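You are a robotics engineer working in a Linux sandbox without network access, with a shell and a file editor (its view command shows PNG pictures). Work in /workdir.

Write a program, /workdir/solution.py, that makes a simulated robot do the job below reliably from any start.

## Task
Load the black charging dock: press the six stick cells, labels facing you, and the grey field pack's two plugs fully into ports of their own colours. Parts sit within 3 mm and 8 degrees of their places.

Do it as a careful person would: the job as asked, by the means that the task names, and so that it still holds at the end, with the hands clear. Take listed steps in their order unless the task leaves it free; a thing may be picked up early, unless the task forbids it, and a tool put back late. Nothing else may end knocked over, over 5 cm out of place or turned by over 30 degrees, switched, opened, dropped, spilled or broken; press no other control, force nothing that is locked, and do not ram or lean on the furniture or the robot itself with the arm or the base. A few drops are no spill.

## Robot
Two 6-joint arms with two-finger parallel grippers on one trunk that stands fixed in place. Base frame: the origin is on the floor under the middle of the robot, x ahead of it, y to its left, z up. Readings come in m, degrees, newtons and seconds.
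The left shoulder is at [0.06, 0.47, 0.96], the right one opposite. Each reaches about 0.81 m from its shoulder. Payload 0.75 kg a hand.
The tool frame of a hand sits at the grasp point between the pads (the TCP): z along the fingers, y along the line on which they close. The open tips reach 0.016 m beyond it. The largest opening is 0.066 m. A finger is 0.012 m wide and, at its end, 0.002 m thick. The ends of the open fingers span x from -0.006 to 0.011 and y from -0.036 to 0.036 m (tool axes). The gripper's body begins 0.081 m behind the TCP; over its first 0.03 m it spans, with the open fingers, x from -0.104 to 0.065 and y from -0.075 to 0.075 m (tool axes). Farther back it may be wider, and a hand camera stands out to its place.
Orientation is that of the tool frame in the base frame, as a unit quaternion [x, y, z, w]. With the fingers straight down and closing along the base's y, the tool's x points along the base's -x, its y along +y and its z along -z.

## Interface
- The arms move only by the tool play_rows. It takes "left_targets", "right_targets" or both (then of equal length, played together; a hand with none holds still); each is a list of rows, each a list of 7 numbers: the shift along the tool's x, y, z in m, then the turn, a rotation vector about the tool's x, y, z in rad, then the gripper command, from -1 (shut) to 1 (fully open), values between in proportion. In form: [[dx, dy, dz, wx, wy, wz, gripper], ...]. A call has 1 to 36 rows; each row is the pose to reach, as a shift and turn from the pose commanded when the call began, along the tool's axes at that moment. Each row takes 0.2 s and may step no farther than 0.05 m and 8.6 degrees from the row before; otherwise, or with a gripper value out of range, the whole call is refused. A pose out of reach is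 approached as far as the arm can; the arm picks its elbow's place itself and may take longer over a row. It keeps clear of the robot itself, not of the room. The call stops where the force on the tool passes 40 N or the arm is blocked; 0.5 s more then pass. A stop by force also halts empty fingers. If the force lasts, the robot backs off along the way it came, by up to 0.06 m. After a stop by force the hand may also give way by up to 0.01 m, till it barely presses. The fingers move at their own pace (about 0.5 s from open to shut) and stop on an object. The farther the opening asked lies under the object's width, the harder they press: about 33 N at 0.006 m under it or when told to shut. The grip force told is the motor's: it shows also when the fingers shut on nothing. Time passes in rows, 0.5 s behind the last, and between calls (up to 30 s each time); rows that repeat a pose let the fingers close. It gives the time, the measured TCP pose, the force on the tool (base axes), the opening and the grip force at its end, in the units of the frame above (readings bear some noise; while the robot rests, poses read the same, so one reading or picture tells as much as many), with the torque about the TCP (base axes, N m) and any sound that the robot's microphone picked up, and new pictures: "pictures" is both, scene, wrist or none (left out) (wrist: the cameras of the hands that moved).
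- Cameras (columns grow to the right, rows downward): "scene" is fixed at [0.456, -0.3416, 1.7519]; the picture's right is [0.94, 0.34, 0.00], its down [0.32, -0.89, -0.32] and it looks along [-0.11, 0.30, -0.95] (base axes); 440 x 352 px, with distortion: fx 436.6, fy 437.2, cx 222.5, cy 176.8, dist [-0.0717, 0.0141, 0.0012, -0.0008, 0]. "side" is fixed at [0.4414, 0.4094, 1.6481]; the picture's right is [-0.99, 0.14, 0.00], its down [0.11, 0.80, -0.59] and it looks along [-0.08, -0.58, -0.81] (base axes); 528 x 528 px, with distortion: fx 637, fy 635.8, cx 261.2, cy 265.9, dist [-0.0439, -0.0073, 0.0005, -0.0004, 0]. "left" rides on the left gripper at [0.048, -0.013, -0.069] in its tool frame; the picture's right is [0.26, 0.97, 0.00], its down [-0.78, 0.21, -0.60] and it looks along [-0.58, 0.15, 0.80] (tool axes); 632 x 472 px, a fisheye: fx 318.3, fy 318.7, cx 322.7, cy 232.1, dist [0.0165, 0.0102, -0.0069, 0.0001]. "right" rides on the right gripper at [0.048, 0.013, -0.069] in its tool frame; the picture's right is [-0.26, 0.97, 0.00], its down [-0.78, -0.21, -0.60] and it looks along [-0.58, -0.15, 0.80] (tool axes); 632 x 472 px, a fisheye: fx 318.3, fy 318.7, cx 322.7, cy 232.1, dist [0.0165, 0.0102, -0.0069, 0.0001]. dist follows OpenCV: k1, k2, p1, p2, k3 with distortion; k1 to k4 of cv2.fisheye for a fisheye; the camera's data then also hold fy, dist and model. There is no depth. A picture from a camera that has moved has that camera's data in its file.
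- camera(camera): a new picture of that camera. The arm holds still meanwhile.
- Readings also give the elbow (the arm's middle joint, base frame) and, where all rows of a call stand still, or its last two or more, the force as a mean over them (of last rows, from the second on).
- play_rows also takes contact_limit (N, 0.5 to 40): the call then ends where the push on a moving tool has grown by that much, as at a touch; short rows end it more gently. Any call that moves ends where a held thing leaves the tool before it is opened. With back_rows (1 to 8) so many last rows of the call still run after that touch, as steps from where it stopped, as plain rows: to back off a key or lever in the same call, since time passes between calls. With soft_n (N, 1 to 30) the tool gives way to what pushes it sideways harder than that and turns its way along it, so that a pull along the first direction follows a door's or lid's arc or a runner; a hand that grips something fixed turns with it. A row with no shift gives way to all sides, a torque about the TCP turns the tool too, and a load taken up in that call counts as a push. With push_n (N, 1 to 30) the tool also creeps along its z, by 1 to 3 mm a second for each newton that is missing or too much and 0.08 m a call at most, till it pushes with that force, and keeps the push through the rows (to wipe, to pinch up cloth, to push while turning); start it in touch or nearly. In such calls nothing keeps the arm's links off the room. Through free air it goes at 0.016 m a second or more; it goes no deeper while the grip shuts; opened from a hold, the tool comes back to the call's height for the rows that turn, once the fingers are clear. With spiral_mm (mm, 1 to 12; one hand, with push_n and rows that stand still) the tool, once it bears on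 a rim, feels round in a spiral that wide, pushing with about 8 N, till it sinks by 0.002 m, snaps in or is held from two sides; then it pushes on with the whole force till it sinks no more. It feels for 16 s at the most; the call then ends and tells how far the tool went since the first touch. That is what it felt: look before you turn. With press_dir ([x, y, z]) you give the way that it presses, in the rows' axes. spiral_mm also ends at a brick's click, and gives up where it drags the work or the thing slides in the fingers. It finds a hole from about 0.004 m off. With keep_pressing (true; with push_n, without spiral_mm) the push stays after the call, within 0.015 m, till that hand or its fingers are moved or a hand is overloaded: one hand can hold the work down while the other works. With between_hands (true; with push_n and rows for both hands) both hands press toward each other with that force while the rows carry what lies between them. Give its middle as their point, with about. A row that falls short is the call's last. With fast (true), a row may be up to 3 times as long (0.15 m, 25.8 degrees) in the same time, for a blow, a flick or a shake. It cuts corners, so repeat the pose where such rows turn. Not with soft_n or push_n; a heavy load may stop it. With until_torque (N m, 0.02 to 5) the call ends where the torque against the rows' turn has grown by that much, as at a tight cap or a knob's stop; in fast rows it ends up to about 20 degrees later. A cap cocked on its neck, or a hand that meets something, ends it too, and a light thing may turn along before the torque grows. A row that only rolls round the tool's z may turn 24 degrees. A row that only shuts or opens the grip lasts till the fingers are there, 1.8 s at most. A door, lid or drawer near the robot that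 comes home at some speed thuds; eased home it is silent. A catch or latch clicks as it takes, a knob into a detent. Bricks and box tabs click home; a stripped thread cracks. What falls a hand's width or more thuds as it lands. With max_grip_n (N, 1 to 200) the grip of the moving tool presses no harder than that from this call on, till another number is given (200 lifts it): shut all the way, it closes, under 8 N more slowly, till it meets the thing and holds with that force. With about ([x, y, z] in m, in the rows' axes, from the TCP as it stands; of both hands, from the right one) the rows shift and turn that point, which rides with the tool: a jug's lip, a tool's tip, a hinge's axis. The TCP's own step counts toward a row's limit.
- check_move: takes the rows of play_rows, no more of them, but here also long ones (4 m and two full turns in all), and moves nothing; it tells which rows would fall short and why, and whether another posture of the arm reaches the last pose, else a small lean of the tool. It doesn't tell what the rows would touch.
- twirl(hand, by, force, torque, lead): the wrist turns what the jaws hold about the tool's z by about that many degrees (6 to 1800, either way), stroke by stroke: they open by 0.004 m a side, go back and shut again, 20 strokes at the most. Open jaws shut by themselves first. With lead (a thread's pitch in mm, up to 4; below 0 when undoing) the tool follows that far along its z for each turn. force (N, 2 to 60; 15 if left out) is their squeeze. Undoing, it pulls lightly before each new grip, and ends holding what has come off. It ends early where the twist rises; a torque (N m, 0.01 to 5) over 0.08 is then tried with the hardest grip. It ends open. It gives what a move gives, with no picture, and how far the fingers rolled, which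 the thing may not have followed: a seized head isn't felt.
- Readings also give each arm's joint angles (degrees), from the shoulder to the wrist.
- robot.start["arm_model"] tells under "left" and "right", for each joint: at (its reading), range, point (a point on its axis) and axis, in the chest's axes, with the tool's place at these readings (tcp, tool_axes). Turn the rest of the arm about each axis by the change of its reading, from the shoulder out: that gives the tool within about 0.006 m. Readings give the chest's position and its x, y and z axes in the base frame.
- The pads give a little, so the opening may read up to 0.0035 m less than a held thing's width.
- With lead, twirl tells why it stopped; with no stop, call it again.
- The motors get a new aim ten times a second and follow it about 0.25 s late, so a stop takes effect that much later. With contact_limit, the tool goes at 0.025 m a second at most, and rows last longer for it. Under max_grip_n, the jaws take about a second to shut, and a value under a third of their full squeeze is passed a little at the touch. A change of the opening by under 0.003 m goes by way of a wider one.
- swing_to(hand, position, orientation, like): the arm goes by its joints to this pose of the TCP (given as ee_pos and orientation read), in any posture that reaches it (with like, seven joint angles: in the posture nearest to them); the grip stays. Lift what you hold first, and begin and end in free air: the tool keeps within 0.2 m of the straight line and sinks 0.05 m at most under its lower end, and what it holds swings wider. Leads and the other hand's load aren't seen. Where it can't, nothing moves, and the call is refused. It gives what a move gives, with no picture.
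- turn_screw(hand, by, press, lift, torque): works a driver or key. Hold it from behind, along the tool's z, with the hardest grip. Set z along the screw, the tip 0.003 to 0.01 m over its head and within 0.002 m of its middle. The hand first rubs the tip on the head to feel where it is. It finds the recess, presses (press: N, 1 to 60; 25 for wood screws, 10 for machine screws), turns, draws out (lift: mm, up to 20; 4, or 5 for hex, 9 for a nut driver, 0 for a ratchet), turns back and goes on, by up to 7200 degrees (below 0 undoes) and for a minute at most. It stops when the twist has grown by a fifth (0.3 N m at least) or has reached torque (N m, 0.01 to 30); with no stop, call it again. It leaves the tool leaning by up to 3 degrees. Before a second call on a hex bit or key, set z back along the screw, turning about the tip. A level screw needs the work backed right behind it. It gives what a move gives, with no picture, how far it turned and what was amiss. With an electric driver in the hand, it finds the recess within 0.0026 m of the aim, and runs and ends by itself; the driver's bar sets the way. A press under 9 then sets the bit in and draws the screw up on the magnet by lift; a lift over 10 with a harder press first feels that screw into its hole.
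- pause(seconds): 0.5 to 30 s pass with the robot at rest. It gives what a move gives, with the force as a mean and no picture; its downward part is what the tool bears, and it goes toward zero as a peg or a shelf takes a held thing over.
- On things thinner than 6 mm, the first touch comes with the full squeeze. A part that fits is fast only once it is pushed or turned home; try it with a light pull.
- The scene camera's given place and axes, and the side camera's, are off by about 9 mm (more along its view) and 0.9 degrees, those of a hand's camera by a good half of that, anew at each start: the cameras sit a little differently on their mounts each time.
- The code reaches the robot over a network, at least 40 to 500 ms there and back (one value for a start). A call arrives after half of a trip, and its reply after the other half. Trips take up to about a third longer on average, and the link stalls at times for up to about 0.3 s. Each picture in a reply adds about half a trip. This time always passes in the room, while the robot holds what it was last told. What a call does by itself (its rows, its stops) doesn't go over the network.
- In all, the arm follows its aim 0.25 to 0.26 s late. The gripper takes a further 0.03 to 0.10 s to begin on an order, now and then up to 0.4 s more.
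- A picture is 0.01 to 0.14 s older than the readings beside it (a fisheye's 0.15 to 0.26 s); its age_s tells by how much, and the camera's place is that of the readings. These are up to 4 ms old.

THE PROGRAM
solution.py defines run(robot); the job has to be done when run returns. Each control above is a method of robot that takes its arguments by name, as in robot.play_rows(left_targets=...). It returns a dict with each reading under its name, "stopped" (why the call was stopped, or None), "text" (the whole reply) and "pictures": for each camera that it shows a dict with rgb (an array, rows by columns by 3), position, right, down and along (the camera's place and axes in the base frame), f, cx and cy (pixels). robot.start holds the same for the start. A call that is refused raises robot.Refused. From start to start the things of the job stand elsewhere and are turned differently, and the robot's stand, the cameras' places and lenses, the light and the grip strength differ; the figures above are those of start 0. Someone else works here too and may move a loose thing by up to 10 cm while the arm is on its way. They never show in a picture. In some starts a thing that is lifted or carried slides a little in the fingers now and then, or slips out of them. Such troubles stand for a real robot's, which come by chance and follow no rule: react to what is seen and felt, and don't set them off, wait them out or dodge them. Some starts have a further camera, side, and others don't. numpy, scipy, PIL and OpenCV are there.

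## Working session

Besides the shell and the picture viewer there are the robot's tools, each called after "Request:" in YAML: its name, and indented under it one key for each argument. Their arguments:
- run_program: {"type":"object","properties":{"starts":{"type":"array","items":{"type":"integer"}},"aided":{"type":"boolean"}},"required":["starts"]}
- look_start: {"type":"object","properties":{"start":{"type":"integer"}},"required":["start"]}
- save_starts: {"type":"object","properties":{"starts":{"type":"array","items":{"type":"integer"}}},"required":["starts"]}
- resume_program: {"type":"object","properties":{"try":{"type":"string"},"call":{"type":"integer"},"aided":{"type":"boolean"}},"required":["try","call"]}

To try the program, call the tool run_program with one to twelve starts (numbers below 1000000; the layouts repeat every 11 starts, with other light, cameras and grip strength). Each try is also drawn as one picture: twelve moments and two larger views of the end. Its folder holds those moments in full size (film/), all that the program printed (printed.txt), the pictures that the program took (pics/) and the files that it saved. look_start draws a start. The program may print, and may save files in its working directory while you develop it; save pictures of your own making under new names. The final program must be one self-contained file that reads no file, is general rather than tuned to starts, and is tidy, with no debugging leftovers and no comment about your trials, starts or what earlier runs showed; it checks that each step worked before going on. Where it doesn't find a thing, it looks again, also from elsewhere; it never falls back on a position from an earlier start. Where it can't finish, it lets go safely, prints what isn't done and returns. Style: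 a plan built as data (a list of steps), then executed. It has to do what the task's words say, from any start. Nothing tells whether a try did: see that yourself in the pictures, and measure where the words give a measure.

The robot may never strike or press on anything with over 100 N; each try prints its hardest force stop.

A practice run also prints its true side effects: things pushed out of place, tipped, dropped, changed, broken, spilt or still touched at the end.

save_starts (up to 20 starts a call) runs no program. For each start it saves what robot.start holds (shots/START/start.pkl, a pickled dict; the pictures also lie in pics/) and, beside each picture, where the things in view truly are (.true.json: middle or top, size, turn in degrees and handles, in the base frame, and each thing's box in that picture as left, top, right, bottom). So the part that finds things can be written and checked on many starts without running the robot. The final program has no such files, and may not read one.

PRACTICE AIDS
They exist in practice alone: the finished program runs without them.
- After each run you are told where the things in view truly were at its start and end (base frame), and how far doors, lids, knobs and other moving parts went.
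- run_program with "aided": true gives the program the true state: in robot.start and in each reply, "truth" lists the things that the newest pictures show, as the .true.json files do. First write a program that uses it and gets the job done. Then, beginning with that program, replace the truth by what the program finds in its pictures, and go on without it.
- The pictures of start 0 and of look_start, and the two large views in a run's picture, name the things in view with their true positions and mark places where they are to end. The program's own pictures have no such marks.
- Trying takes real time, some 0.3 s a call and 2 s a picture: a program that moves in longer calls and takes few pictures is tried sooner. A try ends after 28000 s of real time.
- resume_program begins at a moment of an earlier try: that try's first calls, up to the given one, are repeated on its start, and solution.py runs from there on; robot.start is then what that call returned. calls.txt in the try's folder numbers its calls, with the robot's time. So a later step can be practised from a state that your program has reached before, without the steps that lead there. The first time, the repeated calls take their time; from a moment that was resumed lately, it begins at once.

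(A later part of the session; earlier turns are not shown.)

```bash
cd /workdir && cat src/s2*.py src/s3*.py
```

```text
# ---------------------------------------------------------------- shapes of the things

DECK = 23.3                     # height of the dock's and of the rack's top
PORT_PITCH, SLOT_PITCH = 24.0, 32.0
POWER_Y, BALANCE_Y = 150.0, 180.0
SOCKET_HEIGHT = 8.0
SLOT_FLOOR = 4.0
DOCK = block((-31.8, -15.3, 0), (19.2, 194.6, DECK))
SOCKET = block((-4.2, POWER_Y - 8, DECK), (4.2, POWER_Y + 8, DECK + SOCKET_HEIGHT))
RACK = block((-16, -18, 0), (16, 245.5, DECK))
CELL = block((-3.3, -5.8, 0), (3.3, 5.8, 68))
G = dict(ct=6.8, cw=11.4, bev=1.3, top=68., tip=7., collar=14.5, tw=7., tt=4., lw=9.05, l0=29.6, l1=61.5, kt=6.5, kw=11.5,
         sy=149.8, sw=15.8, st=8.3, sh=8.1, sk=2.55, sx=0.,
         pnt=6.1, pnw=13.6, pnk=1.6, pnl=7.5, pbt=8., pbw=15.5, pbk=2.2, pbz=21.1, pct=7.2, pcw=14.2, pcz=27.4, pr=1.7,
         bnt=3.8, bnw=10., bnl=6.8, bbt=7.6, bbw=14.6, bbz=21.8, br=0.95, lx=40.1, ly=16.8, kx=67.1, ky=21.1, kz=27.)
POWER_PLUG = block((-4, -7.8, 0), (4, 7.8, 27.5))
BALANCE_PLUG = block((-3.8, -7.3, 0), (3.8, 7.3, 22))
PACK = block((-22, -68, 0), (22, 68, 28))


def footprint(box):
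    (x0, y0, _), (x1, y1, _) = box.low, box.high
    return np.array([(x1, y0, 0), (x1, y1, 0), (x0, y1, 0), (x0, y0, 0)])


def dock_edges():
    found = [prism(footprint(DOCK), DECK, -LIGHT, 9, 7, ('top', 'bottom')),
             prism(outline(G['st'], G['sw'], DECK, 0, G['sk']) + (G['sx'], G['sy'], 0), G['sh'], YELLOW, 4, 1.2)]
    ports = [(i * PORT_PITCH, (16.4, 19.3), (4.7, 7.9)) for i in range(6)] + [(BALANCE_Y, (16.6, 19.8), (4.6, 10.7))]
    for y, pad, hole in ports:
        found += [marking(outline(*pad, DECK) + y * Y, Z, VIVID, 4, 3.3),
                  marking(outline(*hole, DECK) + y * Y, Z, -VIVID, 4, 1.7)]
    return np.vstack(found)


def rack_edges():
    return np.vstack([prism(footprint(RACK), DECK, WOOD, 9, 4, ('top', 'bottom')),
                      marking(outline(6.9, 14.1, DECK) + 196 * Y, Z, -LIGHT, 4, 1.7),
                      marking(outline(4.5, 10.5, DECK) + 230 * Y, Z, -LIGHT, 4, 1.7)])


def cell_edges(colour):
    face, w = -G['ct'] / 2, G['lw'] / 2
    label = [(face, w, G['l0']), (face, -w, G['l0']), (face, -w, G['l1']), (face, w, G['l1'])]
    return np.vstack([marking(label, -X, np.array([0, 1.0, 0, 0]), 2, 1.2),
                      seam(outline(G['kt'], G['kw'], G['collar']), -HUE[colour], 1.5),
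                      prism(outline(G['ct'], G['cw'], G['collar'], G['bev']), G['top'] - G['collar'], ANY, 3, 1.5, ('sides', 'top')),
                      prism(outline(G['kt'], G['kw'], G['tip']), G['collar'] - G['tip'], -LIGHT, 1.5, 1.2, ('sides', 'bottom')),
                      prism(outline(G['tt'], G['tw']), G['tip'] - 2, ANY, 1.5, 1.0, ('sides', 'bottom'))])


def lead_edges(radius, z, tone):
    return prism(outline(2 * radius, 2 * radius, z, 0.6 * radius), 4.5, tone, 1.2, 1.0, ('sides',))


def power_plug_edges():
    body = outline(G['pbt'], G['pbw'], G['pnl'], 0, G['pbk'])
    return np.vstack([prism(outline(G['pnt'], G['pnw'], 0, 0, G['pnk']), G['pnl'] - 1, YELLOW, 1.2, 0.8, ('sides', 'bottom')),
                      prism(body, G['pbz'] - G['pnl'], YELLOW, 1.5, 1.0, ('sides',)),
                      seam(outline(G['pct'], G['pcw'], G['pbz']), YELLOW, 2),
                      prism(outline(G['pct'], G['pcw'], G['pbz'], 0.6), G['pcz'] - G['pbz'], -LIGHT, 2.5, 1.2, ('sides', 'top')),
                      lead_edges(G['pr'], G['pcz'] + 3, -LIGHT)])


def balance_plug_edges():
    return np.vstack([prism(outline(G['bnt'], G['bnw']), G['bnl'] - 2, ANY, 1.2, 0.8, ('sides', 'bottom')),
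                      prism(outline(G['bbt'], G['bbw'], G['bnl']), G['bbz'] - G['bnl'], ANY, 1.8, 1.2, creases=True),
                      lead_edges(G['br'], G['bbz'], HUE['red'])])


def pack_edges():
    return np.vstack([prism(outline(2 * G['ky'], 2 * G['kx']), G['kz'], ANY, 6, 3),
                      marking(outline(2 * G['ly'], 2 * G['lx'], G['kz']), Z, -LIGHT, 6, 2)])


# A shape has its edges, its box, the grasps that suit it as (height of the pinch, its depth along
# the fingers, tilts), and probes along its axis as (tint, weight, heights), the first a sure one.
Shape = namedtuple('Shape', 'edges box pinches probes')
SHAPES = {colour: Shape(cell_edges(colour), CELL, [(50, 7, range(30, 61, 5)), (58, 15.5, (55, 65, 75))],
                        [(colour, 1, (22, 18, 26, 64)), (colour, 0.4, (35, 45, 55)), (colour, -1, (9, 75)), ('dark', 1, (10,))])
          for colour in HUE}
SHAPES['yellow'] = Shape(power_plug_edges(), POWER_PLUG, [(18, 10, range(0, 56, 5)), (18, 15, (35, 45, 55, 65))],
                         [('yellow', 1, (12, 3, 7, 17)), ('dark', 1, (23, 26, 31)), ('yellow', -0.7, (-6, 26)), ('red', -1, (26, 32))])
SHAPES['white'] = Shape(balance_plug_edges(), BALANCE_PLUG, [(17, 10, range(0, 56, 5)), (17, 15, (35, 45, 55, 65))],
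                        [('rosy', 1, (23, 25, 28)), ('white', 1, (19, 17, 13, 9)), ('rosy', -1, (20, 18)), ('white', -0.5, (-8,))])

# A site takes parts of the named kinds at the listed turns.  A part's nose is over its rim at
# the height clear above the seat, and can only pass the height catch if it is in the hole.
Site = namedtuple('Site', 'name on_rack place takes turns clear catch')


PLUG_SITES = [Site('the yellow port', False, (0, POWER_Y - 0.2, DECK + 0.6), ('yellow',), (0,), 7.5, 7.5),
              Site('the white port', False, (0, BALANCE_Y, DECK - 6.8), ('white',), (0, 180), 6.8, 6.8),
              Site('the wide spare slot', True, (0, 196, DECK - 7.5), ('yellow',), (0, 180), 7.5, 7.5),
              Site('the narrow spare slot', True, (0, 230, DECK - 6.8), ('white',), (0, 180), 6.8, 6.8)]


def dock_probes():
    ports = [i * PORT_PITCH for i in range(6)]
    return ([((x, y, DECK), 'coloured', 1.0) for x in (-5.5, 5.5) for y in ports]
            + [((x, y, DECK), 'bright', -0.4) for x in (-29, 15) for y in range(0, 181, 30)]
            + [((0, y, DECK), 'coloured', -1.0) for y in (-24, 138, BALANCE_Y)]
            + [((x, BALANCE_Y, DECK), 'bright', 1.0) for x in (-5.5, 5.5)]
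            + [((0, POWER_Y, DECK + 8), 'yellow', 1.0)])


def rack_probes():
    return ([((0, i * SLOT_PITCH, z), 'coloured', 1.0) for i in range(6) for z in (27, 69)]
            + [((0, i * SLOT_PITCH, 69), 'coloured', -1.0) for i in (-1, 6)]
            + [((x, y, DECK), 'wood', 0.25) for x in (-12, 12) for y in range(-12, 241, 36)]
            + [((x, y, DECK), 'coloured', -0.2) for x in (-12, 12) for y in (208, 240)])


def pack_probes():
    return ([((x, y, 28), 'dark', 1.0) for x in (-14, 0, 14) for y in (-38, 38)]
            + [((x, y, 28), 'dark', 0.5) for x in (-15, 15) for y in (-20, 0, 20)]
            + [((x, y, 28), 'yellow', 0.7) for x in (-6, 6) for y in range(-28, 29, 8)]
            + [((x, y, 28), tint, -0.5) for x in (-14, 0, 14) for y in (-62, -50, 50, 62) for tint in ('dark', 'wood', 'coloured')])


# The hand, in the tool's frame.  A finger is given by sections: z, least and greatest x, and
# the distances of its inner and outer side from the grip's face.
FINGER = np.array([(16, -1.2, 8.3, 0, 3), (-20, -13.7, 15.8, 3, 17.5), (-40, -20.6, 22, 5, 35), (-81, -30, 30, 5, 40)])
PALM = [block((-104, -75, -111), (65, 75, -81)), block((30, -30, -90), (65, 30, -52)), block((-70, -50, -240), (45, 50, -111))]
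EYE = np.array([47.65, 0, -69.5])  # about where the camera is
PALM_POINTS = np.vstack([box.skin(step) for box, step in zip(PALM, (6.5, 6.5, 20))])


def finger_points(width, side, step):
    depths = span(FINGER[-1, 0], FINGER[0, 0], step)
    sections = np.array([np.interp(depths, FINGER[::-1, 0], FINGER[::-1, k]) for k in range(1, 5)]).T
    return np.vstack([block((x0, width / 2 + y0, z), (x1, width / 2 + y1, z)).skin(step if z > -30 else 2 * step)
                      for z, (x0, x1, y0, y1) in zip(depths, sections)]) * (1, side, 1)


@functools.lru_cache(maxsize=None)
def hand_points(width):
    return np.vstack([PALM_POINTS] + [finger_points(width, side, 2.5) for side in (-1, 1)])


def finger_edges(width):
    found = []
    for side in (-1, 1):
        for a, b, outward in (((8.3, 0, 16), (-1.2, 0, 16), Z), ((-1.2, 0, 16), (-20.6, 5.1, -40), -X),
                              ((8.3, 3, 16), (15.8, 17.5, -20), X + 0.3 * Y)):
            a, b = (np.add((a, b), width / 2 * Y)) * (1, side, 1)
            found.append(edge(a, b, outward * (1, side, 1), -LIGHT, 2.5, 2, -Z, -Z, 0.0))
    return np.vstack(found)


def hand_camera(name):
    """The pose of a hand's camera in its tool's frame, as built."""
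    s = 1 if name == 'left' else -1
    axes = [(0.256 * s, 0.9667, 0), (-0.776, 0.2056 * s, -0.5964), (-0.5765, 0.1527 * s, 0.8027)]
    return frame(nearest_rotation(np.array(axes).T), (47.65, -12.6 * s, -69.5))


# ---------------------------------------------------------------- the arms

class Linkage:
    """One arm's joints: waist, shoulder, elbow, forearm roll, wrist bend and wrist roll."""

    LOW = np.radians([-170, -100, 17, -170, 10, -170])
    HIGH = np.radians([170, 67, 170, 170, 122, 170])

    def __init__(self, model, chest):
        points = (np.array(model['point'] + [model['tcp']]) + chest) * 1000
        self.shoulder, elbow, wrist, tcp = points[[1, 3, 5, 7]]
        self.upper, self.fore, self.hand = np.linalg.norm([elbow - self.shoulder, wrist - elbow, tcp - wrist], axis=1)
        ahead = unit((wrist - self.shoulder) * (1, 1, 0))
        rise = elbow - self.shoulder
        self.crook = np.arctan2(rise @ ahead, rise[2]) - np.radians(model['at'][1])

    def pose(self, q):
        waist, shoulder, elbow, roll, bend, turn = q
        pitches = np.array([shoulder + self.crook, shoulder + elbow])
        out, up = np.array([np.sin(pitches), np.cos(pitches)]) @ (self.upper, self.fore)
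        pose = level(*self.shoulder, waist) @ twist((0, shoulder + elbow, 0, out, 0, up))
        return pose @ level(0, 0, 0, roll) @ twist((0, bend, 0, 0, 0, 0)) @ level(0, 0, self.hand, turn)

    def joints(self, pose):
        """The joint angles for a tool pose; out of reach, the elbow comes out straight."""
        x, y, up = carry(pose, (0, 0, -self.hand)) - self.shoulder
        out, waist = np.hypot(x, y), np.arctan2(y, x)
        fold = np.arccos(np.clip((out ** 2 + up ** 2 - self.upper ** 2 - self.fore ** 2)
                                 / (2 * self.upper * self.fore), -1, 1))
        pitch = np.arctan2(out, up) - np.arctan2(self.fore * np.sin(fold), self.upper + self.fore * np.cos(fold))
        r = (level(0, 0, 0, waist) @ twist((0, pitch + fold, 0, 0, 0, 0)))[:3, :3].T @ pose[:3, :3]
        return np.array([waist, pitch - self.crook, fold + self.crook, np.arctan2(r[1, 2], r[0, 2]),
                         np.arccos(np.clip(r[2, 2], -1, 1)), np.arctan2(r[2, 1], -r[2, 0])])

    def slack(self, q):
        """Degrees to the nearest joint limit."""
        return np.degrees(np.minimum(q - self.LOW, self.HIGH - q).min())


class Calibration:
    """A Kalman filter for where the bench, the rack, the tools and their cameras truly are."""

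    BENCH, RACK = slice(0, 4), slice(4, 8)
    OFFSETS = {'left': slice(8, 14), 'right': slice(26, 32)}
    PLAY = {'left': slice(14, 20), 'right': slice(32, 38)}
    MOUNT = {'left': slice(20, 26), 'right': slice(38, 44)}
    PLAY_SIZE = np.radians([0.1, 0.15, 0.15, 0.3, 0.3, 0.3])

    def __init__(self):
        arm = np.r_[np.radians([1.3, 1.3, 1.3, 2.3, 2.3, 2.3]), self.PLAY_SIZE, np.radians([0.6] * 3), [4.5] * 3]
        self.state = np.zeros(44)
        self.covariance = np.diag(np.r_[14, 14, 16, 0.04, 4, 4, 0.3, 0.03, arm, arm] ** 2)

    def loosen(self, name, travel):
        """Forget the joints' play as an arm travels."""
        keep, part = np.ones(44), self.PLAY[name]
        keep[part] = 0.8 * np.exp(-travel / 0.5)
        self.state *= keep
        self.covariance *= np.outer(keep, keep)
        self.covariance[part, part] += np.diag((1 - keep[part] ** 2) * self.PLAY_SIZE ** 2)

    def expect(self, measure):
        """The mean of a function of the state and the root of its covariance."""
        mean, slopes = slopes_of(measure, self.state, np.linalg.cholesky(self.covariance))
        return mean, np.linalg.cholesky(slopes @ slopes.T)

    def absorb(self, measure, result):
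        """Take over a fit whose prior came from expect."""
        root = np.linalg.cholesky(self.covariance)
        for _ in range(3):
            mean, slopes = slopes_of(measure, self.state, root)
            back = np.linalg.pinv(slopes)
            self.state = self.state + root @ back @ (result.state - mean)
        kept = root @ np.c_[np.eye(44) - back @ slopes, back @ result.spread]
        self.covariance = kept @ kept.T


class Hand:
    """An arm with its gripper and camera; poses are true ones, in the bench frame."""

    # Reading minus command of a joint at rest is SAG, less DRAG times the way it last moved.
    SAG = np.radians([0.0, 1.3, 0.4, 0.25, 0.05, 0.0])
    DRAG = np.radians([0.12, 1.15, 0.2, 0.0, 0.05, 0.15])
    WIDEST = 66.0

    def __init__(self, robot, name, calibration):
        self.robot, self.name, self.calibration = robot, name, calibration
        self.linkage = Linkage(robot.start['arm_model'][name], np.array(robot.start['chest position']))
        self.built_camera = hand_camera(name)
        self.read(robot.start)
        self.aim, self.way, self.looked = self.q.copy(), np.zeros(6), self.q.copy()
        self.opening, self.part, self.pad, self.in_step = self.WIDEST, None, None, False

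    def read(self, reply):
        turn = Rotation.from_quat(reply[self.name + '_orientation']).as_matrix()
        self.q = self.linkage.joints(frame(turn, np.array(reply[self.name + '_ee_pos']) * 1000))
        self.width = reply[self.name + '_width'] * 1000
        self.reply = reply
        self.heard = 'snap' in reply['text'] or 'click' in reply['text']

    def errors(self, state):
        return state[Calibration.OFFSETS[self.name]] + state[Calibration.PLAY[self.name]]

    def tool(self, q=None, state=None):
        state = self.calibration.state if state is None else state
        q = self.q if q is None else q
        return inverse(level(*state[Calibration.BENCH])) @ self.linkage.pose(q + self.errors(state))

    def mount(self, state=None):
        state = self.calibration.state if state is None else state
        return self.built_camera @ twist(state[Calibration.MOUNT[self.name]])

    def joints(self, pose):
        state = self.calibration.state
        return self.linkage.joints(level(*state[Calibration.BENCH]) @ pose) - self.errors(state)

    def slack(self, pose):
        """How far a pose is inside the arm's range, in degrees; negative if it is outside."""
        return self.linkage.slack(self.joints(pose))

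    def raised(self, q, height):
        """These joint angles with the shoulder drawn back until the tool is that high."""
        q = q.copy()
        while self.tool(q)[2, 3] < height and q[1] > -1:
            q[1] -= 0.01
        return q

    def picture(self):
        view = View(self.robot.camera(camera=self.name)['pictures'][self.name])
        view.pose, view.q = self.tool() @ self.mount(), self.q
        return view

    def cover_fingers(self, view):
        for side in (-1, 1):
            view.cover(carry(inverse(self.mount()), finger_points(self.width, side, 12)))

    def swing(self, q):
        """Go by the joints, in free air; afterwards the commanded pose is known exactly."""
        pose = self.linkage.pose(q)
        self.read(self.robot.swing_to(hand=self.name, position=(pose[:3, 3] / 1000).tolist(),
                                      orientation=Rotation.from_matrix(pose[:3, :3]).as_quat().tolist()))
        self.aim, self.in_step = q.copy(), not self.reply['stopped']

    def play(self, aims, pace=28.0, **options):
        """Command these joint angles in turn, at pace mm a row; False if the robot stopped."""
        path = [self.aim]
        for aim in aims:
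            change = np.abs(aim - path[-1])
            travel = np.linalg.norm((self.linkage.pose(aim) - self.linkage.pose(path[-1]))[:3, 3])
            count = int(max(travel / pace, np.degrees(change.sum()) / 8, change[:3].sum() * 800 / 48)) + 1
            path += list(np.linspace(path[-1], aim, count + 1)[1:])
        grip = float(np.clip(2 * self.opening / self.WIDEST - 1, -1, 1))
        for first in range(1, len(path), 36):
            back = inverse(self.linkage.pose(self.aim))
            steps = [untwist(back @ self.linkage.pose(q)) for q in path[first:first + 36]]
            rows = [[*(step[3:] / 1000).tolist(), *step[:3].tolist(), grip] for step in steps]
            self.read(self.robot.play_rows(**{self.name + '_targets': rows}, **options))
            self.aim = path[first + len(rows) - 1]
            if self.reply['stopped']:
                self.aim, self.in_step = self.q - self.SAG, False
                return False
        return True

    def go(self, goals, pace=28.0, **options):
        """Move through joint angles, taking up each joint's friction before it has to move."""
        aims, q = [], self.q
        for goal in goals:
            way = np.where(np.abs(goal - q) > np.radians(0.15), np.sign(goal - q), self.way)
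            lag = self.SAG - way * self.DRAG
            if way[1] != self.way[1]:
                aims += [q - lag] * 2
            aims.append(goal - lag)
            q, self.way = goal, way
        return self.play(aims + aims[-1:], pace, **options)

    def glide(self, poses, pace=10.0, **options):
        """Move the tool along straight lines through these poses."""
        goals, start = [], self.tool()
        for pose in poses:
            change = untwist(inverse(start) @ pose)
            count = int(np.linalg.norm(change[3:]) / 15) + 1
            goals += [self.joints(start @ twist(change * k / count)) for k in range(1, count + 1)]
            start = pose
        return self.go(goals, pace, **options)

    def steer(self, point, target, rounds=4):
        """Bend the wrist until a point of the tool will pass through target as the shoulder moves.

        The wrist trembles, so its lag is averaged.  Returns the shoulder's turn left to go.
        """
        lags, free = [], [1, 3, 4]
        for _ in range(rounds):
            lags.append(self.q - self.aim)
            change = np.zeros(6)
            for _ in range(2):
                here, slopes = slopes_of(lambda q: carry(self.tool(q), point),
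                                         self.aim + np.mean(lags, 0) + change, 0.01 * np.eye(6)[:, free])
                change[free] += 0.01 * np.linalg.solve(slopes.T @ slopes + 0.01 * np.eye(3), slopes.T @ (target - here))
            self.play([self.aim + np.clip(change, -0.03, 0.03) * (0, 0, 0, 1, 1, 0)])
        return change[1]

    def grip(self, opening, **options):
        self.opening = opening
        self.play([self.aim] * 4, **options)

    def load(self):
        """The pose of the held part."""
        return self.tool() @ self.mount() @ self.part.grasp

    def carrying_to(self, pose):
        """The tool pose that brings the held part to a pose."""
        return pose @ inverse(self.mount() @ self.part.grasp)
```

```bash
cd /workdir && cat src/s4*.py src/s5*.py
```

```text
# ---------------------------------------------------------------- what is known of the bench

class Part:
    """A cell or a plug.  Held, grasp is its pose in the hand camera's frame; else pose is its place."""

    def __init__(self, kind, pose=None, site=None, turn=0):
        self.kind, self.pose, self.site, self.turn, self.grasp = kind, pose, site, turn, None
        self.name = kind + (' cell' if kind in HUE else ' plug')
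        self.last_seen, self.failures = np.array([-130.0, 220, 0]), []
        self.edges, self.box, self.pinches, self.probes = SHAPES[kind]

    def lose(self, near):
        self.pose, self.site, self.grasp, self.last_seen = None, None, None, near[:3, 3] * (1, 1, 0)

    def racked(self):
        return self.site is not None and self.site.on_rack

    def docked(self):
        return self.site is not None and not self.site.on_rack


class Bench:
    """The two hands, the dock, the rack and the loose parts."""

    DOCK_EDGES, RACK_EDGES = dock_edges(), rack_edges()
    # Beside and behind the work area other things stand, so the hands keep high there.
    UNSEEN = [block((-170, -700, 0), (600, -135, 155)), block((110, -700, 0), (600, 900, 155))]

    def __init__(self, robot):
        self.robot, self.calibration = robot, Calibration()
        self.hands = [Hand(robot, name, self.calibration) for name in ('right', 'left')]
        self.cells, self.plugs, self.sites, self.views = [], [Part('yellow'), Part('white')], list(PLUG_SITES), []
        self.rack_found, self.pack, self.busy = False, None, None

    def rack(self):
        return level(*self.calibration.state[Calibration.RACK])

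    def seat(self, site, turn):
        return (self.rack() if site.on_rack else np.eye(4)) @ shift(*site.place) @ spin(Z, turn)

    def standing(self):
        return [part for part in self.cells + self.plugs if part.pose is not None and part.grasp is None]

    def free_spots(self, part):
        """The sites and turns at which a part could be put, ports first."""
        taken = {other.site for other in self.standing() if other is not part}
        return [(site, turn) for site in sorted(self.sites, key=lambda site: site.on_rack)
                if part.kind in site.takes and site not in taken for turn in site.turns]

    def boxes(self, but=None):
        fixed = [DOCK, SOCKET] + [RACK.moved(self.rack())] * self.rack_found
        fixed += [] if self.pack is None else [PACK.moved(self.pack)]
        return fixed + [part.box.moved(part.pose) for part in self.standing() if part is not but]

    def ground(self):
        """The table and the keep-out zones; the table steps down before a part that lies below its top."""
        lows = [carry(part.pose, part.box.skin(30)) for part in self.cells + self.plugs if part.pose is not None]
        lows = [points for points in lows if points[:, 2].min() < -6]
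        step = max((points[:, 0].mean() + 12 for points in lows), default=-900)
        depth = min((points[:, 2].min() for points in lows), default=0)
        return self.UNSEEN + [block((step, -900, -200), (900, 900, 0)), block((-900, -900, -200), (900, 900, depth))]

    def unhidden(self, view, edges, pose, boxes):
        points = carry(pose, edges[:, POINT])
        hidden = np.zeros(len(edges), bool)
        for box in boxes:
            hidden |= box.entry(view.pose[:3, 3], points) < 1
        return edges[~hidden]

    def lock(self, hand, view):
        """Fit a hand's picture to the dock and the rack, and learn from it; False if it fails."""
        self.calibration.loosen(hand.name, np.abs(view.q - hand.looked).max())
        hand.looked = view.q
        guess = view.pose = hand.tool(view.q) @ hand.mount()

        def measure(state):
            return np.r_[untwist(inverse(guess) @ hand.tool(view.q, state) @ hand.mount(state)), state[Calibration.RACK]]

        parts = [part.box.grown(1).moved(part.pose) for part in self.standing()]
        targets = [Target(view, self.unhidden(view, self.DOCK_EDGES, np.eye(4), parts + [SOCKET.grown(-1.5)]),
                          lambda x: inverse(guess @ twist(x[:6])))]
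        if self.rack_found:
            targets.append(Target(view, self.unhidden(view, self.RACK_EDGES, self.rack(), parts + [DOCK]),
                                  lambda x: inverse(guess @ twist(x[:6])) @ level(*x[6:])))
            for cell in self.cells:
                if cell.racked():
                    seat = inverse(self.rack()) @ cell.pose
                    others = [box.grown(0.5) for box in self.boxes(but=cell)]
                    targets.append(Target(view, self.unhidden(view, cell.edges, cell.pose, others)[::2],
                                          lambda x, seat=seat: inverse(guess @ twist(x[:6])) @ level(*x[6:]) @ seat))
        mean, spread = self.calibration.expect(measure)
        result = track(targets, mean, spread)
        if np.linalg.norm(spread[3:6]) > 9 or agreement(result) < 0.6:
            _, place = find(view, dock_probes(), (0, 0, 0), (70, 70), (-24, -12, 0, 12, 24))
            fitted = guess @ twist(result.state[:6])
            rivals = [inverse(level(*place)) @ guess] + [shift(0, k * PORT_PITCH, 0) @ fitted for k in (-1, 1)]
            result = max([result] + [track(targets, mean, spread, np.r_[untwist(inverse(guess) @ pose), mean[6:]],
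                                           3, 0.3 * spread) for pose in rivals], key=agreement)
        view.result, view.targets = result, targets
        if agreement(result) < 0.55:
            return False
        before = self.rack()
        self.calibration.absorb(measure, result)
        for part in self.standing():
            if part.racked():
                part.pose = self.rack() @ inverse(before) @ part.pose
        view.pose = guess @ twist(result.state[:6])
        return True

    def fit_fingers(self, hand, views):
        """Find how the camera sits on its hand from the open fingers' outline."""
        view = copy.copy(views[0])
        view.image, view.mask = np.max([v.image for v in views], 0), view.rim

        def measure(state):
            return state[Calibration.MOUNT[hand.name]]

        target = Target(view, finger_edges(hand.width), lambda x: inverse(hand.built_camera @ twist(x)))
        result = track([target], *self.calibration.expect(measure), count=4)
        view.result, view.targets = result, [target]
        hand.finger_view = view
        if result.hits[0] < 0.45 * result.sought[0]:
            return False
        self.calibration.absorb(measure, result)
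        return True

    def viewpoint(self, hand, target, heading, lean, distance):
        """A reachable tool pose that sees a point as nearly as asked, and how far off that is."""
        options = grid([0, -15, 15, -30, 30, -50, 50, -75, 75, -105, 105], [0, 10, -10, 20, -20, 30], [1, 1.2, 1.5, 1.9, 2.4, 3])
        costs = np.abs(options[:, 0]) / 30 + np.abs(options[:, 1]) / 15 + 3 * np.log(options[:, 2])
        for cost, turn, more, farther in sorted(zip(costs, *options.T)):
            sight = tilted(heading + turn, lean + more)
            pose = sight @ spin(Y, 20)
            pose[:3, 3] = target - distance * farther * sight[:3, 2] - pose[:3, :3] @ hand.mount()[:3, 3]
            if lean + more < 72 and hand.slack(pose) > 8 and self.clearance(hand, pose) > 25:
                return cost, pose
        return np.inf, None

    def clearance(self, hand, pose, opening=None, load=None, but=None):
        """The least distance from a hand at a tool pose, and from its load, to anything else."""
        points = hand_points(round(max(hand.width, hand.opening) if opening is None else opening))
        if hand.part and opening is None:
            load, but = hand.part.box.moved(hand.mount() @ hand.part.grasp), hand.part
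        points = carry(pose, points if load is None else np.vstack([points, load.skin(4)]))
        return gaps(points, self.boxes(but) + self.ground()).min()

    def travel(self, hand, pose):
        """Lift by the shoulder as far as needed, move over and come down to a pose."""
        if self.busy not in (None, hand):
            self.park(self.busy)
        self.busy = hand
        ends = hand.q, hand.joints(pose)
        wanted = min(22, *(self.clearance(hand, hand.tool(q)) - 1.5 for q in ends))
        for height in (0, 65, 90, 120, 150, 180, 220, 270):
            first, last = (hand.raised(q, height) for q in ends)
            count = int(np.abs(last - first).max() / 0.04) + 2
            if all(self.clearance(hand, hand.tool(q)) >= wanted for q in np.linspace(first, last, count)):
                break
        if not hand.in_step:
            hand.go([hand.raised(first, 170)])
            hand.swing(hand.q - hand.SAG)
        above = hand.raised(last, pose[2, 3] + 8)
        if not hand.go([first, first, above, above, ends[1]]):
            raise Setback(f'the {hand.name} arm was stopped: {hand.reply["stopped"]}')

    def park(self, hand):
        side = np.sign(hand.linkage.shoulder[1])
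        rest = shift(*hand.linkage.shoulder + (215, -50 * side, 190)) @ tilted(0, 0)
        rest = inverse(level(*self.calibration.state[Calibration.BENCH])) @ rest
        if np.linalg.norm((rest - hand.tool())[:3, 3]) > 50:
            self.travel(hand, rest)
        self.busy = None

    def look(self, hand):
        """Take a picture with a hand's camera, follow its load and lock on to the bench."""
        view = hand.picture()
        hand.cover_fingers(view)
        view.holds = bool(hand.part) and self.follow_load(hand, view)
        view.locked = self.lock(hand, view)
        return view

    def follow_load(self, hand, view):
        """Find how the held part lies in the fingers; it may have slid or swung between them."""
        part, pinch = hand.part, inverse(hand.mount()) @ shift(*hand.pad)
        others = [other.box.grown(1.5).moved(other.pose) for other in self.standing()]
        target = Target(view, self.unhidden(view, part.edges, hand.load(), others),
                        lambda x: pinch @ twist(x) @ inverse(pinch) @ part.grasp)
        result = track([target], np.zeros(6), np.diag([0.03, 0.04, 0.04, 1.0, 0.8, 1.0]), count=2)
        if agreement(result) < 0.66:
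            for swing in np.radians([0, -20, 20, -40, 40]):
                slid = track([target], np.array([0, swing, 0, 0, 0, 0]), np.diag([0.05, 0.15, 0.08, 4, 1.0, 4]))
                result = slid if agreement(slid) > agreement(result) + 0.06 else result
        view.load = (part.edges, target.place(result.state), result, view.mask.copy())
        found = agreement(result) > 0.45 and hand.width > 3.5
        if found:
            part.grasp = target.place(result.state)
        view.cover(carry(part.grasp, part.box.skin(12)))
        return found

    def refit(self, part, views, pose, spread, count=2, pivot=15):
        """Fit a standing part near a pose: the pose found and the share of its edges that agree."""
        boxes = [box.grown(0.3) for box in self.boxes(but=part)]
        middle = shift(0, 0, pivot)
        aim_error = 0.003 if len(views) > 1 else 1e-5
        targets = [Target(view, self.unhidden(view, part.edges, pose, boxes),
                          lambda x, k=k, seen=inverse(view.pose) @ pose @ middle:
                          twist((*x[6 + 2 * k:8 + 2 * k], 0, 0, 0, 0)) @ seen @ twist(x[:6]) @ inverse(middle))
                   for k, view in enumerate(views)]
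        spread = np.diag(np.r_[spread, [aim_error] * 2 * len(views)])
        result = track(targets, np.zeros(len(spread)), spread, count=count, roam=spread[:, :6])
        self.last = targets, result
        return pose @ middle @ twist(result.state[:6]) @ inverse(middle), agreement(result)


# ---------------------------------------------------------------- survey

BENCH_REGION = (500, -50, 870), (250, 400)      # middle and half size of where the dock is sought
SURVEY_SIGHTS = [((-50, 90, 0), 0, 15, 290), ((-90, 170, 20), -10, 40, 240),
                 ((-100, 60, 20), 35, 45, 220), ((-100, 110, 20), -35, 45, 220)]


def find_dock(bench):
    """Seek the dock with the room's cameras, then with the hands' cameras."""
    def views():
        for camera in bench.robot.start['pictures']:
            if camera not in ('left', 'right'):
                yield View(bench.robot.camera(camera=camera)['pictures'][camera])
        for hand, y in itertools.product(bench.hands, (200, 50)):
            side = np.sign(hand.linkage.shoulder[1])
            hand.go([hand.linkage.joints(shift(400, side * y, 1150) @ tilted(0, 10))])
            yield View(bench.robot.camera(camera=hand.name)['pictures'][hand.name])
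            bench.park(hand)

    bench.calibration.state[Calibration.BENCH] = *BENCH_REGION[0], 0
    for hand in bench.hands:
        hand.go([hand.raised(hand.q, 260)])
        bench.park(hand)
    for view in views():
        score, place = find(view, dock_probes(), *BENCH_REGION, [0])
        if score > 0.6:
            bench.calibration.state[Calibration.BENCH] = place
            return
    raise Setback('the dock was not found')


def find_rack(bench, views):
    finds = [find(view.without([DOCK]), rack_probes(), (-100, 0, 0), (180, 250), [0], 2.0) for view in views]
    score, place = max(finds, key=lambda found: found[0])
    if score > 0.6:
        bench.calibration.state[Calibration.RACK], bench.rack_found = place, True


def survey(bench, hand):
    """Look at the bench from several sides to calibrate a hand."""
    views = []
    for target, heading, lean, distance in SURVEY_SIGHTS:
        _, pose = bench.viewpoint(hand, np.array(target), heading, lean, distance)
        if pose is not None:
            bench.travel(hand, pose)
            views.append(hand.picture())
    print('fingers', bench.fit_fingers(hand, views), bench.calibration.state[Calibration.MOUNT[hand.name]])
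    locked = []
    for view in views:
        hand.cover_fingers(view)
        if bench.lock(hand, view):
            locked.append(view)
    if not bench.rack_found:
        find_rack(bench, locked)
        for view in locked:
            bench.lock(hand, view)
    bench.views += locked


def chroma(colours, colour):
    return colours @ HUE[colour] / (colours[..., 3] + 12)


def read_ports(bench):
    """List the dock's cell ports by the colours of their pads."""
    for i in range(6):
        points = grid((-5.5, 5.5), i * PORT_PITCH + np.arange(-6, 7, 3), [DECK])
        colours = np.vstack([sample(view.image, view.project(points)[view.shows(view.project(points))])
                             for view in bench.views])
        colour = max(HUE, key=lambda name: np.median(chroma(colours, name)))
        bench.sites.append(Site(f'the {colour} port {i + 1}', False, (0, i * PORT_PITCH, DECK - 6.4), (colour,), (0,), 6.4, 6.4))


def read_cell(bench, views, seat):
    """The colour and turn of a cell at a seat, and how clearly they beat the next best."""
    blinds = [block((-6, -6, 0), (6, 6, 68)).moved(bench.rack() @ shift(0, i * SLOT_PITCH, SLOT_FLOOR)) for i in range(6)]
    blinds = [box for box in blinds + bench.boxes() if box.distance(carry(seat, [(0, 0, 40)]))[0] > 5]
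    scores, total = dict.fromkeys(itertools.product(HUE, (0, 90, 180, 270)), 0.0), 1.0
    for view in views:
        eye = view.pose[:3, 3]
        across = unit(np.cross(seat[:3, 3] - eye, Z))
        points = seat[:3, 3] + grid(np.arange(-7, 7.1), np.arange(22, 67, 2)) @ np.array([across, Z])
        free = view.shows(view.project(points))
        for box in blinds:
            free &= np.isinf(box.entry(eye, points)) if box.high[2] > 60 else box.entry(eye, points) > 1
        if free.sum() < 60:
            continue
        points, weight = points[free], min(1.0, (150 / np.linalg.norm(eye - seat[:3, 3])) ** 2)
        colours = sample(view.image, view.project(points))
        total += weight * len(points)
        for colour, turn in scores:
            pose = seat @ spin(Z, turn)
            share = CELL.grown(-0.3).moved(pose).entry(eye, points)
            x, y, z = carry(inverse(pose), eye + np.minimum(share, 2)[:, None] * (points - eye)).T
            plain = np.isfinite(share) & ~((x < -2.9) & (np.abs(y) < 4.5) & (z > 29.6) & (z < 61.5))
            strength = chroma(colours, colour)
            middle = max(0.55 * np.percentile(strength, 90), 0.25)
            scores[colour, turn] += weight * np.clip(3 * (strength[plain] / middle - 1), -1, 1).sum()
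    (colour, turn), second = sorted(scores, key=scores.get, reverse=True)[:2]
    print('    cell', colour, turn, round(scores[colour, turn] / total, 3), second, round(scores[second] / total, 3), int(total))
    return colour, turn, (scores[colour, turn] - scores[second]) / total


def read_rack(bench):
    """List the cells in the rack, taking closer looks where a label is in doubt."""
    for i in range(6):
        place = (0, i * SLOT_PITCH, SLOT_FLOOR)
        for heading in (40, -40, 0, None):
            seat = bench.rack() @ shift(*place)
            colour, turn, margin = read_cell(bench, bench.views, seat)
            if margin > 0.035 or heading is None:
                break
            view = glance(bench, carry(seat, (0, 0, 45)), heading, 50, 150)
            bench.views += [view] if view and view.locked else []
        site = Site(f'slot {i + 1}', True, place, tuple(HUE), (turn % 180, turn % 180 + 180), DECK - SLOT_FLOOR, DECK - SLOT_FLOOR - 7)
        cell = Part(colour, bench.seat(site, turn), site, turn)
        _, share = bench.refit(cell, bench.views, cell.pose, (0.01, 0.01, 0.03, 0.4, 0.4, 0.4))
        print('    present', round(share, 2))
        if share > 0.4:
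            bench.sites.append(site)
            bench.cells.append(cell)
    for colour in HUE:
        missing = sum(site.takes == (colour,) for site in bench.sites) - sum(cell.kind == colour for cell in bench.cells)
        bench.cells += [Part(colour) for _ in range(missing)]
        for cell in bench.cells[len(bench.cells) - missing:]:
            cell.lose(bench.rack() @ shift(0, 80, 0))


def glance(bench, target, heading, lean, distance):
    """Look at a point with the free hand that can best do so; None if neither can."""
    offers = [(*bench.viewpoint(hand, target, heading, lean, distance), hand) for hand in bench.hands if not hand.part]
    _, pose, hand = min(offers, key=lambda offer: offer[0] + 0.7 * (offer[2] is not bench.busy))
    if pose is None:
        return None
    bench.travel(hand, pose)
    return bench.look(hand)
```

```bash
cd /workdir && cat src/s6*.py src/s7*.py
```

```text
# ---------------------------------------------------------------- finding loose things

SEARCH_SIGHTS = [(0, 20, 280), (-70, 40, 250), (60, 40, 250), (-20, 50, 280)]     # heading, lean, distance
SEARCH_OFFSETS = [(0, 0, 10), (-80, -20, 10), (80, 20, 10), (0, 130, 10), (0, -130, 10)]


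def find_pack(bench, views):
    """Fit the field pack, by its dark label with yellow print."""
    edges, best = pack_edges(), (0.5, bench.pack)
    for view in views:
        _, place = find(view, pack_probes(), (-20, 300, 0), (150, 150), [0], 3.0, range(0, 180, 4))
        targets = [Target(other, edges, lambda x, other=other: inverse(other.pose) @ level(*x)) for other in views]
        result = track(targets, place, np.diag([4, 4, 0.7, 0.06]))
        print('    pack', _, place, result.state, agreement(result))
        best = max(best, (agreement(result), level(*result.state)), key=lambda found: found[0])
    bench.pack = best[1]


def lead_ends(hull):
    """The ends of a thin cloud of points, and the ways along it from there."""
    ways = np.array([hull[near].mean(0) for near in cKDTree(hull).query_ball_point(hull, 9)]) - hull
    ends = best_apart(np.linalg.norm(ways, axis=1), hull, 6, 12)
    return np.array([hull[ends], ways[ends]])


class Hunt:
    """The search for a loose part in a few views, first by its tints and then by its edges."""

    def __init__(self, bench, part, views):
        self.bench, self.part, self.views, self.boxes = bench, part, views, bench.boxes(but=part)
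        self.pivot = part.probes[0][2][0]
        known = [SOCKET.grown(1.5), block((-9, -10, DECK), (9, 190, DECK + 0.1))]
        known += [other.box.grown(1).moved(other.pose) for other in bench.standing() if other is not part]
        known += [] if bench.pack is None else [block((-17, -40, 26), (17, 40, 28)).moved(bench.pack)]
        self.layers = [(view.without(known), tints(view.image)) for view in views]
        for view, maps in self.layers:
            maps['white'] *= 1 - np.float32(0.7) * view.without(self.boxes).mask

    def unblocked(self, points):
        return [np.min([box.entry(view.pose[:3, 3], points) for box in self.boxes], 0) > 1 for view in self.views]

    def share(self, points, tint, weights):
        """A tint at points, as a mean over the views that show them."""
        total = count = 0
        for (view, maps), weight in zip(self.layers, weights):
            pixels = view.project(points)
            shown = view.shows(pixels) * weight
            total, count = total + shown * sample(maps[tint], pixels), count + shown
        return total / np.maximum(count, 2.3)

    def rate(self, noses, axes):
        """How well the tints fit the part with its nose and axis so, up to 1; it must rest on something."""
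        length, probes = self.part.box.high[2], self.part.probes
        weights = self.unblocked(noses + axes * length * 0.7)
        score = sum(weight * self.share(noses + z * axes, tint, weights) for tint, weight, zs in probes for z in zs)
        air = np.array([[end[:, 2], np.min([box.distance(end) for box in self.boxes], 0)]
                        for end in (noses + axes * z for z in (3, length / 2, length - 3))])
        return (score / sum(weight * len(zs) for _, weight, zs in probes if weight > 0)
                - (air[1:, 1].min(0) < 1) - np.clip((air.min((0, 1)) - 9) / 25, 0, 0.3))

    def guesses(self, middle, reach):
        """The likeliest poses in a region, all but their roll."""
        tint, chance = self.part.probes[0][0], np.random.default_rng(0)
        seeds = grid(*[span(c - reach, c + reach, 1.7) for c in middle[:2]], span(-20, 52, 1.7))
        seeds = seeds[self.share(seeds, tint, [1] * len(self.views)) > 0.3]
        shares = self.share(seeds, tint, self.unblocked(seeds))
        hulls = [seeds[shares > least] for least in (0.76, 0.62) if (shares > least).sum() > 3]
        if not hulls:
            return []
        seeds, axes, play = hulls[-1], 0 * hulls[-1] + 0.5 * Z, 1.2
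        if self.pivot > self.part.box.high[2]:
            (seeds, axes), play = np.concatenate([lead_ends(hull) for hull in hulls], 1), 0.2
        picks = chance.integers(len(seeds), size=min(40000, 200 * len(seeds)))
        seeds, axes = seeds[picks], unit(axes[picks] + chance.normal(size=(len(picks), 3)))
        for scatter, count in ((1, 24), (0.5, 16), (0, 5)):
            scores = self.rate(seeds - self.pivot * axes, axes)
            kept = best_apart(scores, np.c_[seeds, 8 * axes], 5, count)
            seeds, axes = (np.repeat(rows[kept], 300 if scatter else 1, 0) for rows in (seeds, axes))
            seeds = seeds + chance.normal(0, play * scatter, seeds.shape)
            axes = unit(axes + chance.normal(0, 0.12 * scatter, axes.shape))
        print('    axes', scores[kept], seeds[0], axes[0])
        return [frame(Rotation.align_vectors([axis], [Z])[0].as_matrix(), seed - self.pivot * axis)
                for score, seed, axis in zip(scores[kept], seeds, axes) if score > max(0.2, scores.max() - 0.25)]

    def fits(self, guess, rolls, spread, count):
        """The part fitted from several rolls: quality and pose, the best first."""
        found = []
        for roll in rolls:
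            pose, share = self.bench.refit(self.part, self.views, guess @ spin(Z, roll), spread, count, self.pivot)
            found.append(((2 * share + self.rate(pose[None, :3, 3], pose[None, :3, 2])[0]) / 3, pose))
        return sorted(found, key=lambda fitted: -fitted[0])

    def best(self, middle, reach):
        """The best fit's quality, by how much it beats the part rolled half round, and its pose."""
        found = [self.fits(guess, range(0, 180, 45), (0.17, 0.17, 0.2, 1.0, 1.0, 1.3), 2)[0] for guess in self.guesses(middle, reach)]
        print('    fit', [round(float(f[0]), 2) for f in found])
        if not found:
            return 0, 0, None
        _, pose = max(found, key=lambda fitted: fitted[0])
        (quality, pose), (rival, _) = self.fits(pose, (0, 180), (0.06, 0.06, 0.1, 0.7, 0.7, 0.7), 2)
        return quality, quality - rival, pose


def glances(bench, target, sights):
    views = [glance(bench, target, *sight) for sight in sights]
    return [view for view in views if view]


def study(bench, part, pose):
    """Look closely at a part from its corners; True once its pose is clear."""
    middle, views = carry(pose, (0, 0, part.box.high[2] / 2)), []
    upright = lean_of(pose) < 60
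    headings = sorted((heading_of(pose) * upright + np.arange(45, 400, 90) + 180) % 360 - 180, key=lambda h: abs(h + 25))
    for sights in ([(h, 50, 150) for h in headings[:3]], [(headings[0] + h, 40, 165) for h in (-35, 35)]):
        part.pose = pose
        views += glances(bench, middle, sights)
        quality, lead, pose = Hunt(bench, part, views).best(middle, 25 + part.box.high[2] / 2)
        print('    study', part.name, round(quality, 2), round(lead, 2))
        if quality < 0.45:
            break
        part.pose = pose
        if quality > 0.62 and (lead > 0.05 or part.kind == 'white'):
            break
    part.pose = pose if quality > 0.52 else None
    return part.pose is not None


def seek(bench, part):
    """Find a loose part, first about where it was last seen and then farther off."""
    for offset in SEARCH_OFFSETS:
        middle = part.last_seen + offset
        views = glances(bench, middle, SEARCH_SIGHTS)
        if part in bench.plugs:
            find_pack(bench, views)
        quality, _, pose = Hunt(bench, part, views).best(middle, 170)
        print('    seek', part.name, round(quality, 2), None if pose is None else pose[:3, 3])
        if quality > 0.42 and study(bench, part, pose):
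            for site, turn in bench.free_spots(part):
                off = untwist(inverse(bench.seat(site, turn)) @ part.pose)
                if np.linalg.norm(off[3:5]) < 2.5 and off[5] < 1.2 and np.linalg.norm(off[:3]) < 0.25:
                    part.site, part.turn = site, turn
            return
    print(f'The {part.name} was not found.')


# ---------------------------------------------------------------- planning the moves

# tool is the tool's pose in the part's frame, and pad the point of the tool that meets the part's axis.
Grasp = namedtuple('Grasp', 'tool pad side width cost')
Move = namedtuple('Move', 'part hand grasp site turn')
BACK_OFF = 30           # a hand comes and goes along its fingers from so far
WIDE, NARROW = 10, 4    # how much wider than a part the fingers are to take it and to leave it


def grasps(part):
    for (height, depth, tilts), side in itertools.product(part.pinches, (0, 90, 180, 270)):
        pad, width = np.array([3.2, 0, depth]), 2 * part.box.high[0 if side % 180 else 1]
        for tilt in tilts:
            yield Grasp(shift(0, 0, height) @ tilted(side, tilt) @ shift(*-pad), pad, side, width,
                        (abs(tilt - 42) / 40) ** 2 + 0.1 * (side != 0) + 1.5 * (depth > 12))


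class Planner:
    """Finds the cheapest moves that bring parts to their ports, by way of the rack where needed."""

    def __init__(self, bench, wanted):
        self.bench, self.wanted, self.parts = bench, wanted, bench.standing()
        shapes = {part.kind: part for part in wanted}
        self.spots = [(site, turn, bench.seat(site, turn), shapes[kind].box) for site in bench.sites
                      for kind in sorted(set(site.takes) & set(shapes))[:1] for turn in site.turns]
        self.goals = range(len(self.spots))
        self.start = tuple(range(len(self.spots), len(self.spots) + len(self.parts)))
        self.spots += [(part.site, part.turn, part.pose, part.box) for part in self.parts]
        self.fixed = bench.boxes()[:-len(self.parts)] + bench.ground()
        self.grasps = {kind: list(grasps(part)) for kind, part in shapes.items()}
        self.room, self.stance, self.offers, self.to_go = map(
            functools.lru_cache(None), (self.room, self.stance, self.offers, self.to_go))

    def room(self, kind, spot, index, opening):
        """The cost of a grasp's nearness to fixed things, and of a part at each other spot."""
        grasp, (site, _, pose, body) = self.grasps[kind][index], self.spots[spot]
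        tool, points = pose @ grasp.tool, hand_points(round(grasp.width + opening))
        points = np.vstack([carry(tool @ shift(0, 0, -back), points) for back in (0, BACK_OFF / 2, BACK_OFF)])
        fixed = gaps(points, self.fixed, 10).min()
        if fixed < (1.5 if site else 0.3):
            return np.inf, None
        boxes = [box.moved(place) for _, _, place, box in self.spots]
        eye, axis = carry(tool, EYE), carry(pose, np.outer((0.12, 0.3, 0.48), Z) * body.high[2])
        hiding = np.array([np.mean(box.grown(3).entry(eye, axis) < 1) for box in boxes])
        others = gaps(points, boxes, 8)
        costs = np.where(others < 1, np.inf, 0.008 * (8 - others) ** 2 + hiding * (0.6 if opening == WIDE else 2.5))
        costs[[i == spot or site is not None and other[0] == site for i, other in enumerate(self.spots)]] = 0
        return 0.05 * max(0, 8 - fixed), costs

    def stance(self, kind, spot, index, hand):
        """The cost of an arm's strain at a grasp."""
        tool = self.spots[spot][2] @ self.grasps[kind][index].tool
        slack = min(hand.slack(pose) for pose in (tool, tool @ shift(0, 0, -BACK_OFF), shift(0, 0, 30) @ tool))
        return np.inf if slack < 9 else (max(0, 28 - slack) / 20) ** 2

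    def offers(self, kind, source, goal):
        """The ways to move a part between two spots: cost, cost per occupied spot, hand and grasp."""
        found, site, loose = [], self.spots[goal][0], self.spots[source][0] is None
        if kind not in site.takes or site == self.spots[source][0]:
            return found
        for hand, (index, grasp) in itertools.product(self.bench.hands, enumerate(self.grasps[kind])):
            cost = 1 + 0.5 * site.on_rack + grasp.cost + self.stance(kind, source, index, hand) + self.stance(kind, goal, index, hand)
            if cost < np.inf and (loose or grasp.pad[2] < 12) and self.room(kind, source, index, WIDE)[0] < np.inf:
                (take, near_source), (leave, near_goal) = self.room(kind, source, index, WIDE), self.room(kind, goal, index, NARROW)
                if leave < np.inf:
                    found.append((cost + take + leave, near_source + near_goal, hand, grasp))
        return found

    def to_go(self, kind, spot, moves=3):
        """The least cost of docking a part from a spot if no other part were in the way."""
        site = self.spots[spot][0]
        if site and not site.on_rack:
            return 0
        return min((offer[0] + self.to_go(kind, goal, moves - 1) for goal in self.goals if moves
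                    for offer in self.offers(kind, spot, goal)), default=np.inf)

    def solve(self):
        """The moves that dock the most of the wanted parts."""
        movable = [i for i, part in enumerate(self.parts)
                   if part in self.wanted and 0 < self.to_go(part.kind, self.start[i]) < np.inf]
        order, closed, best = itertools.count(), set(), (np.inf, [])
        queue = [(0, next(order), 0, self.start, [])]
        while queue and len(closed) < 3000 and best[0]:
            _, _, cost, state, moves = heapq.heappop(queue)
            layout = frozenset(zip((part.kind for part in self.parts), state))
            if layout in closed:
                continue
            closed.add(layout)
            open_parts = [i for i in movable if self.to_go(self.parts[i].kind, state[i])]
            best = min(best, (len(open_parts), moves), key=lambda found: found[0])
            taken = {self.spots[spot][0] for spot in state}
            for i, goal in itertools.product(open_parts, self.goals):
                part, (site, turn, _, _), rest = self.parts[i], self.spots[goal], list(state[:i] + state[i + 1:])
                ways = [(price + near[rest].sum() + 0.8 * part.failures.count((hand, grasp.side)), hand, grasp)
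                        for price, near, hand, grasp in (self.offers(part.kind, state[i], goal) if site not in taken else [])]
                price, hand, grasp = min(ways, key=lambda way: way[0], default=(np.inf, None, None))
                after = (*state[:i], goal, *state[i + 1:])
                price += cost + 0.05 * bool(moves and moves[-1].hand is not hand)
                promise = price + 1.3 * sum(self.to_go(self.parts[k].kind, after[k]) for k in movable) if hand else np.inf
                if promise < np.inf:
                    heapq.heappush(queue, (promise, next(order), price, after, moves + [Move(part, hand, grasp, site, turn)]))
        print('plan', len(closed), round(cost, 2))
        return best[1]
```

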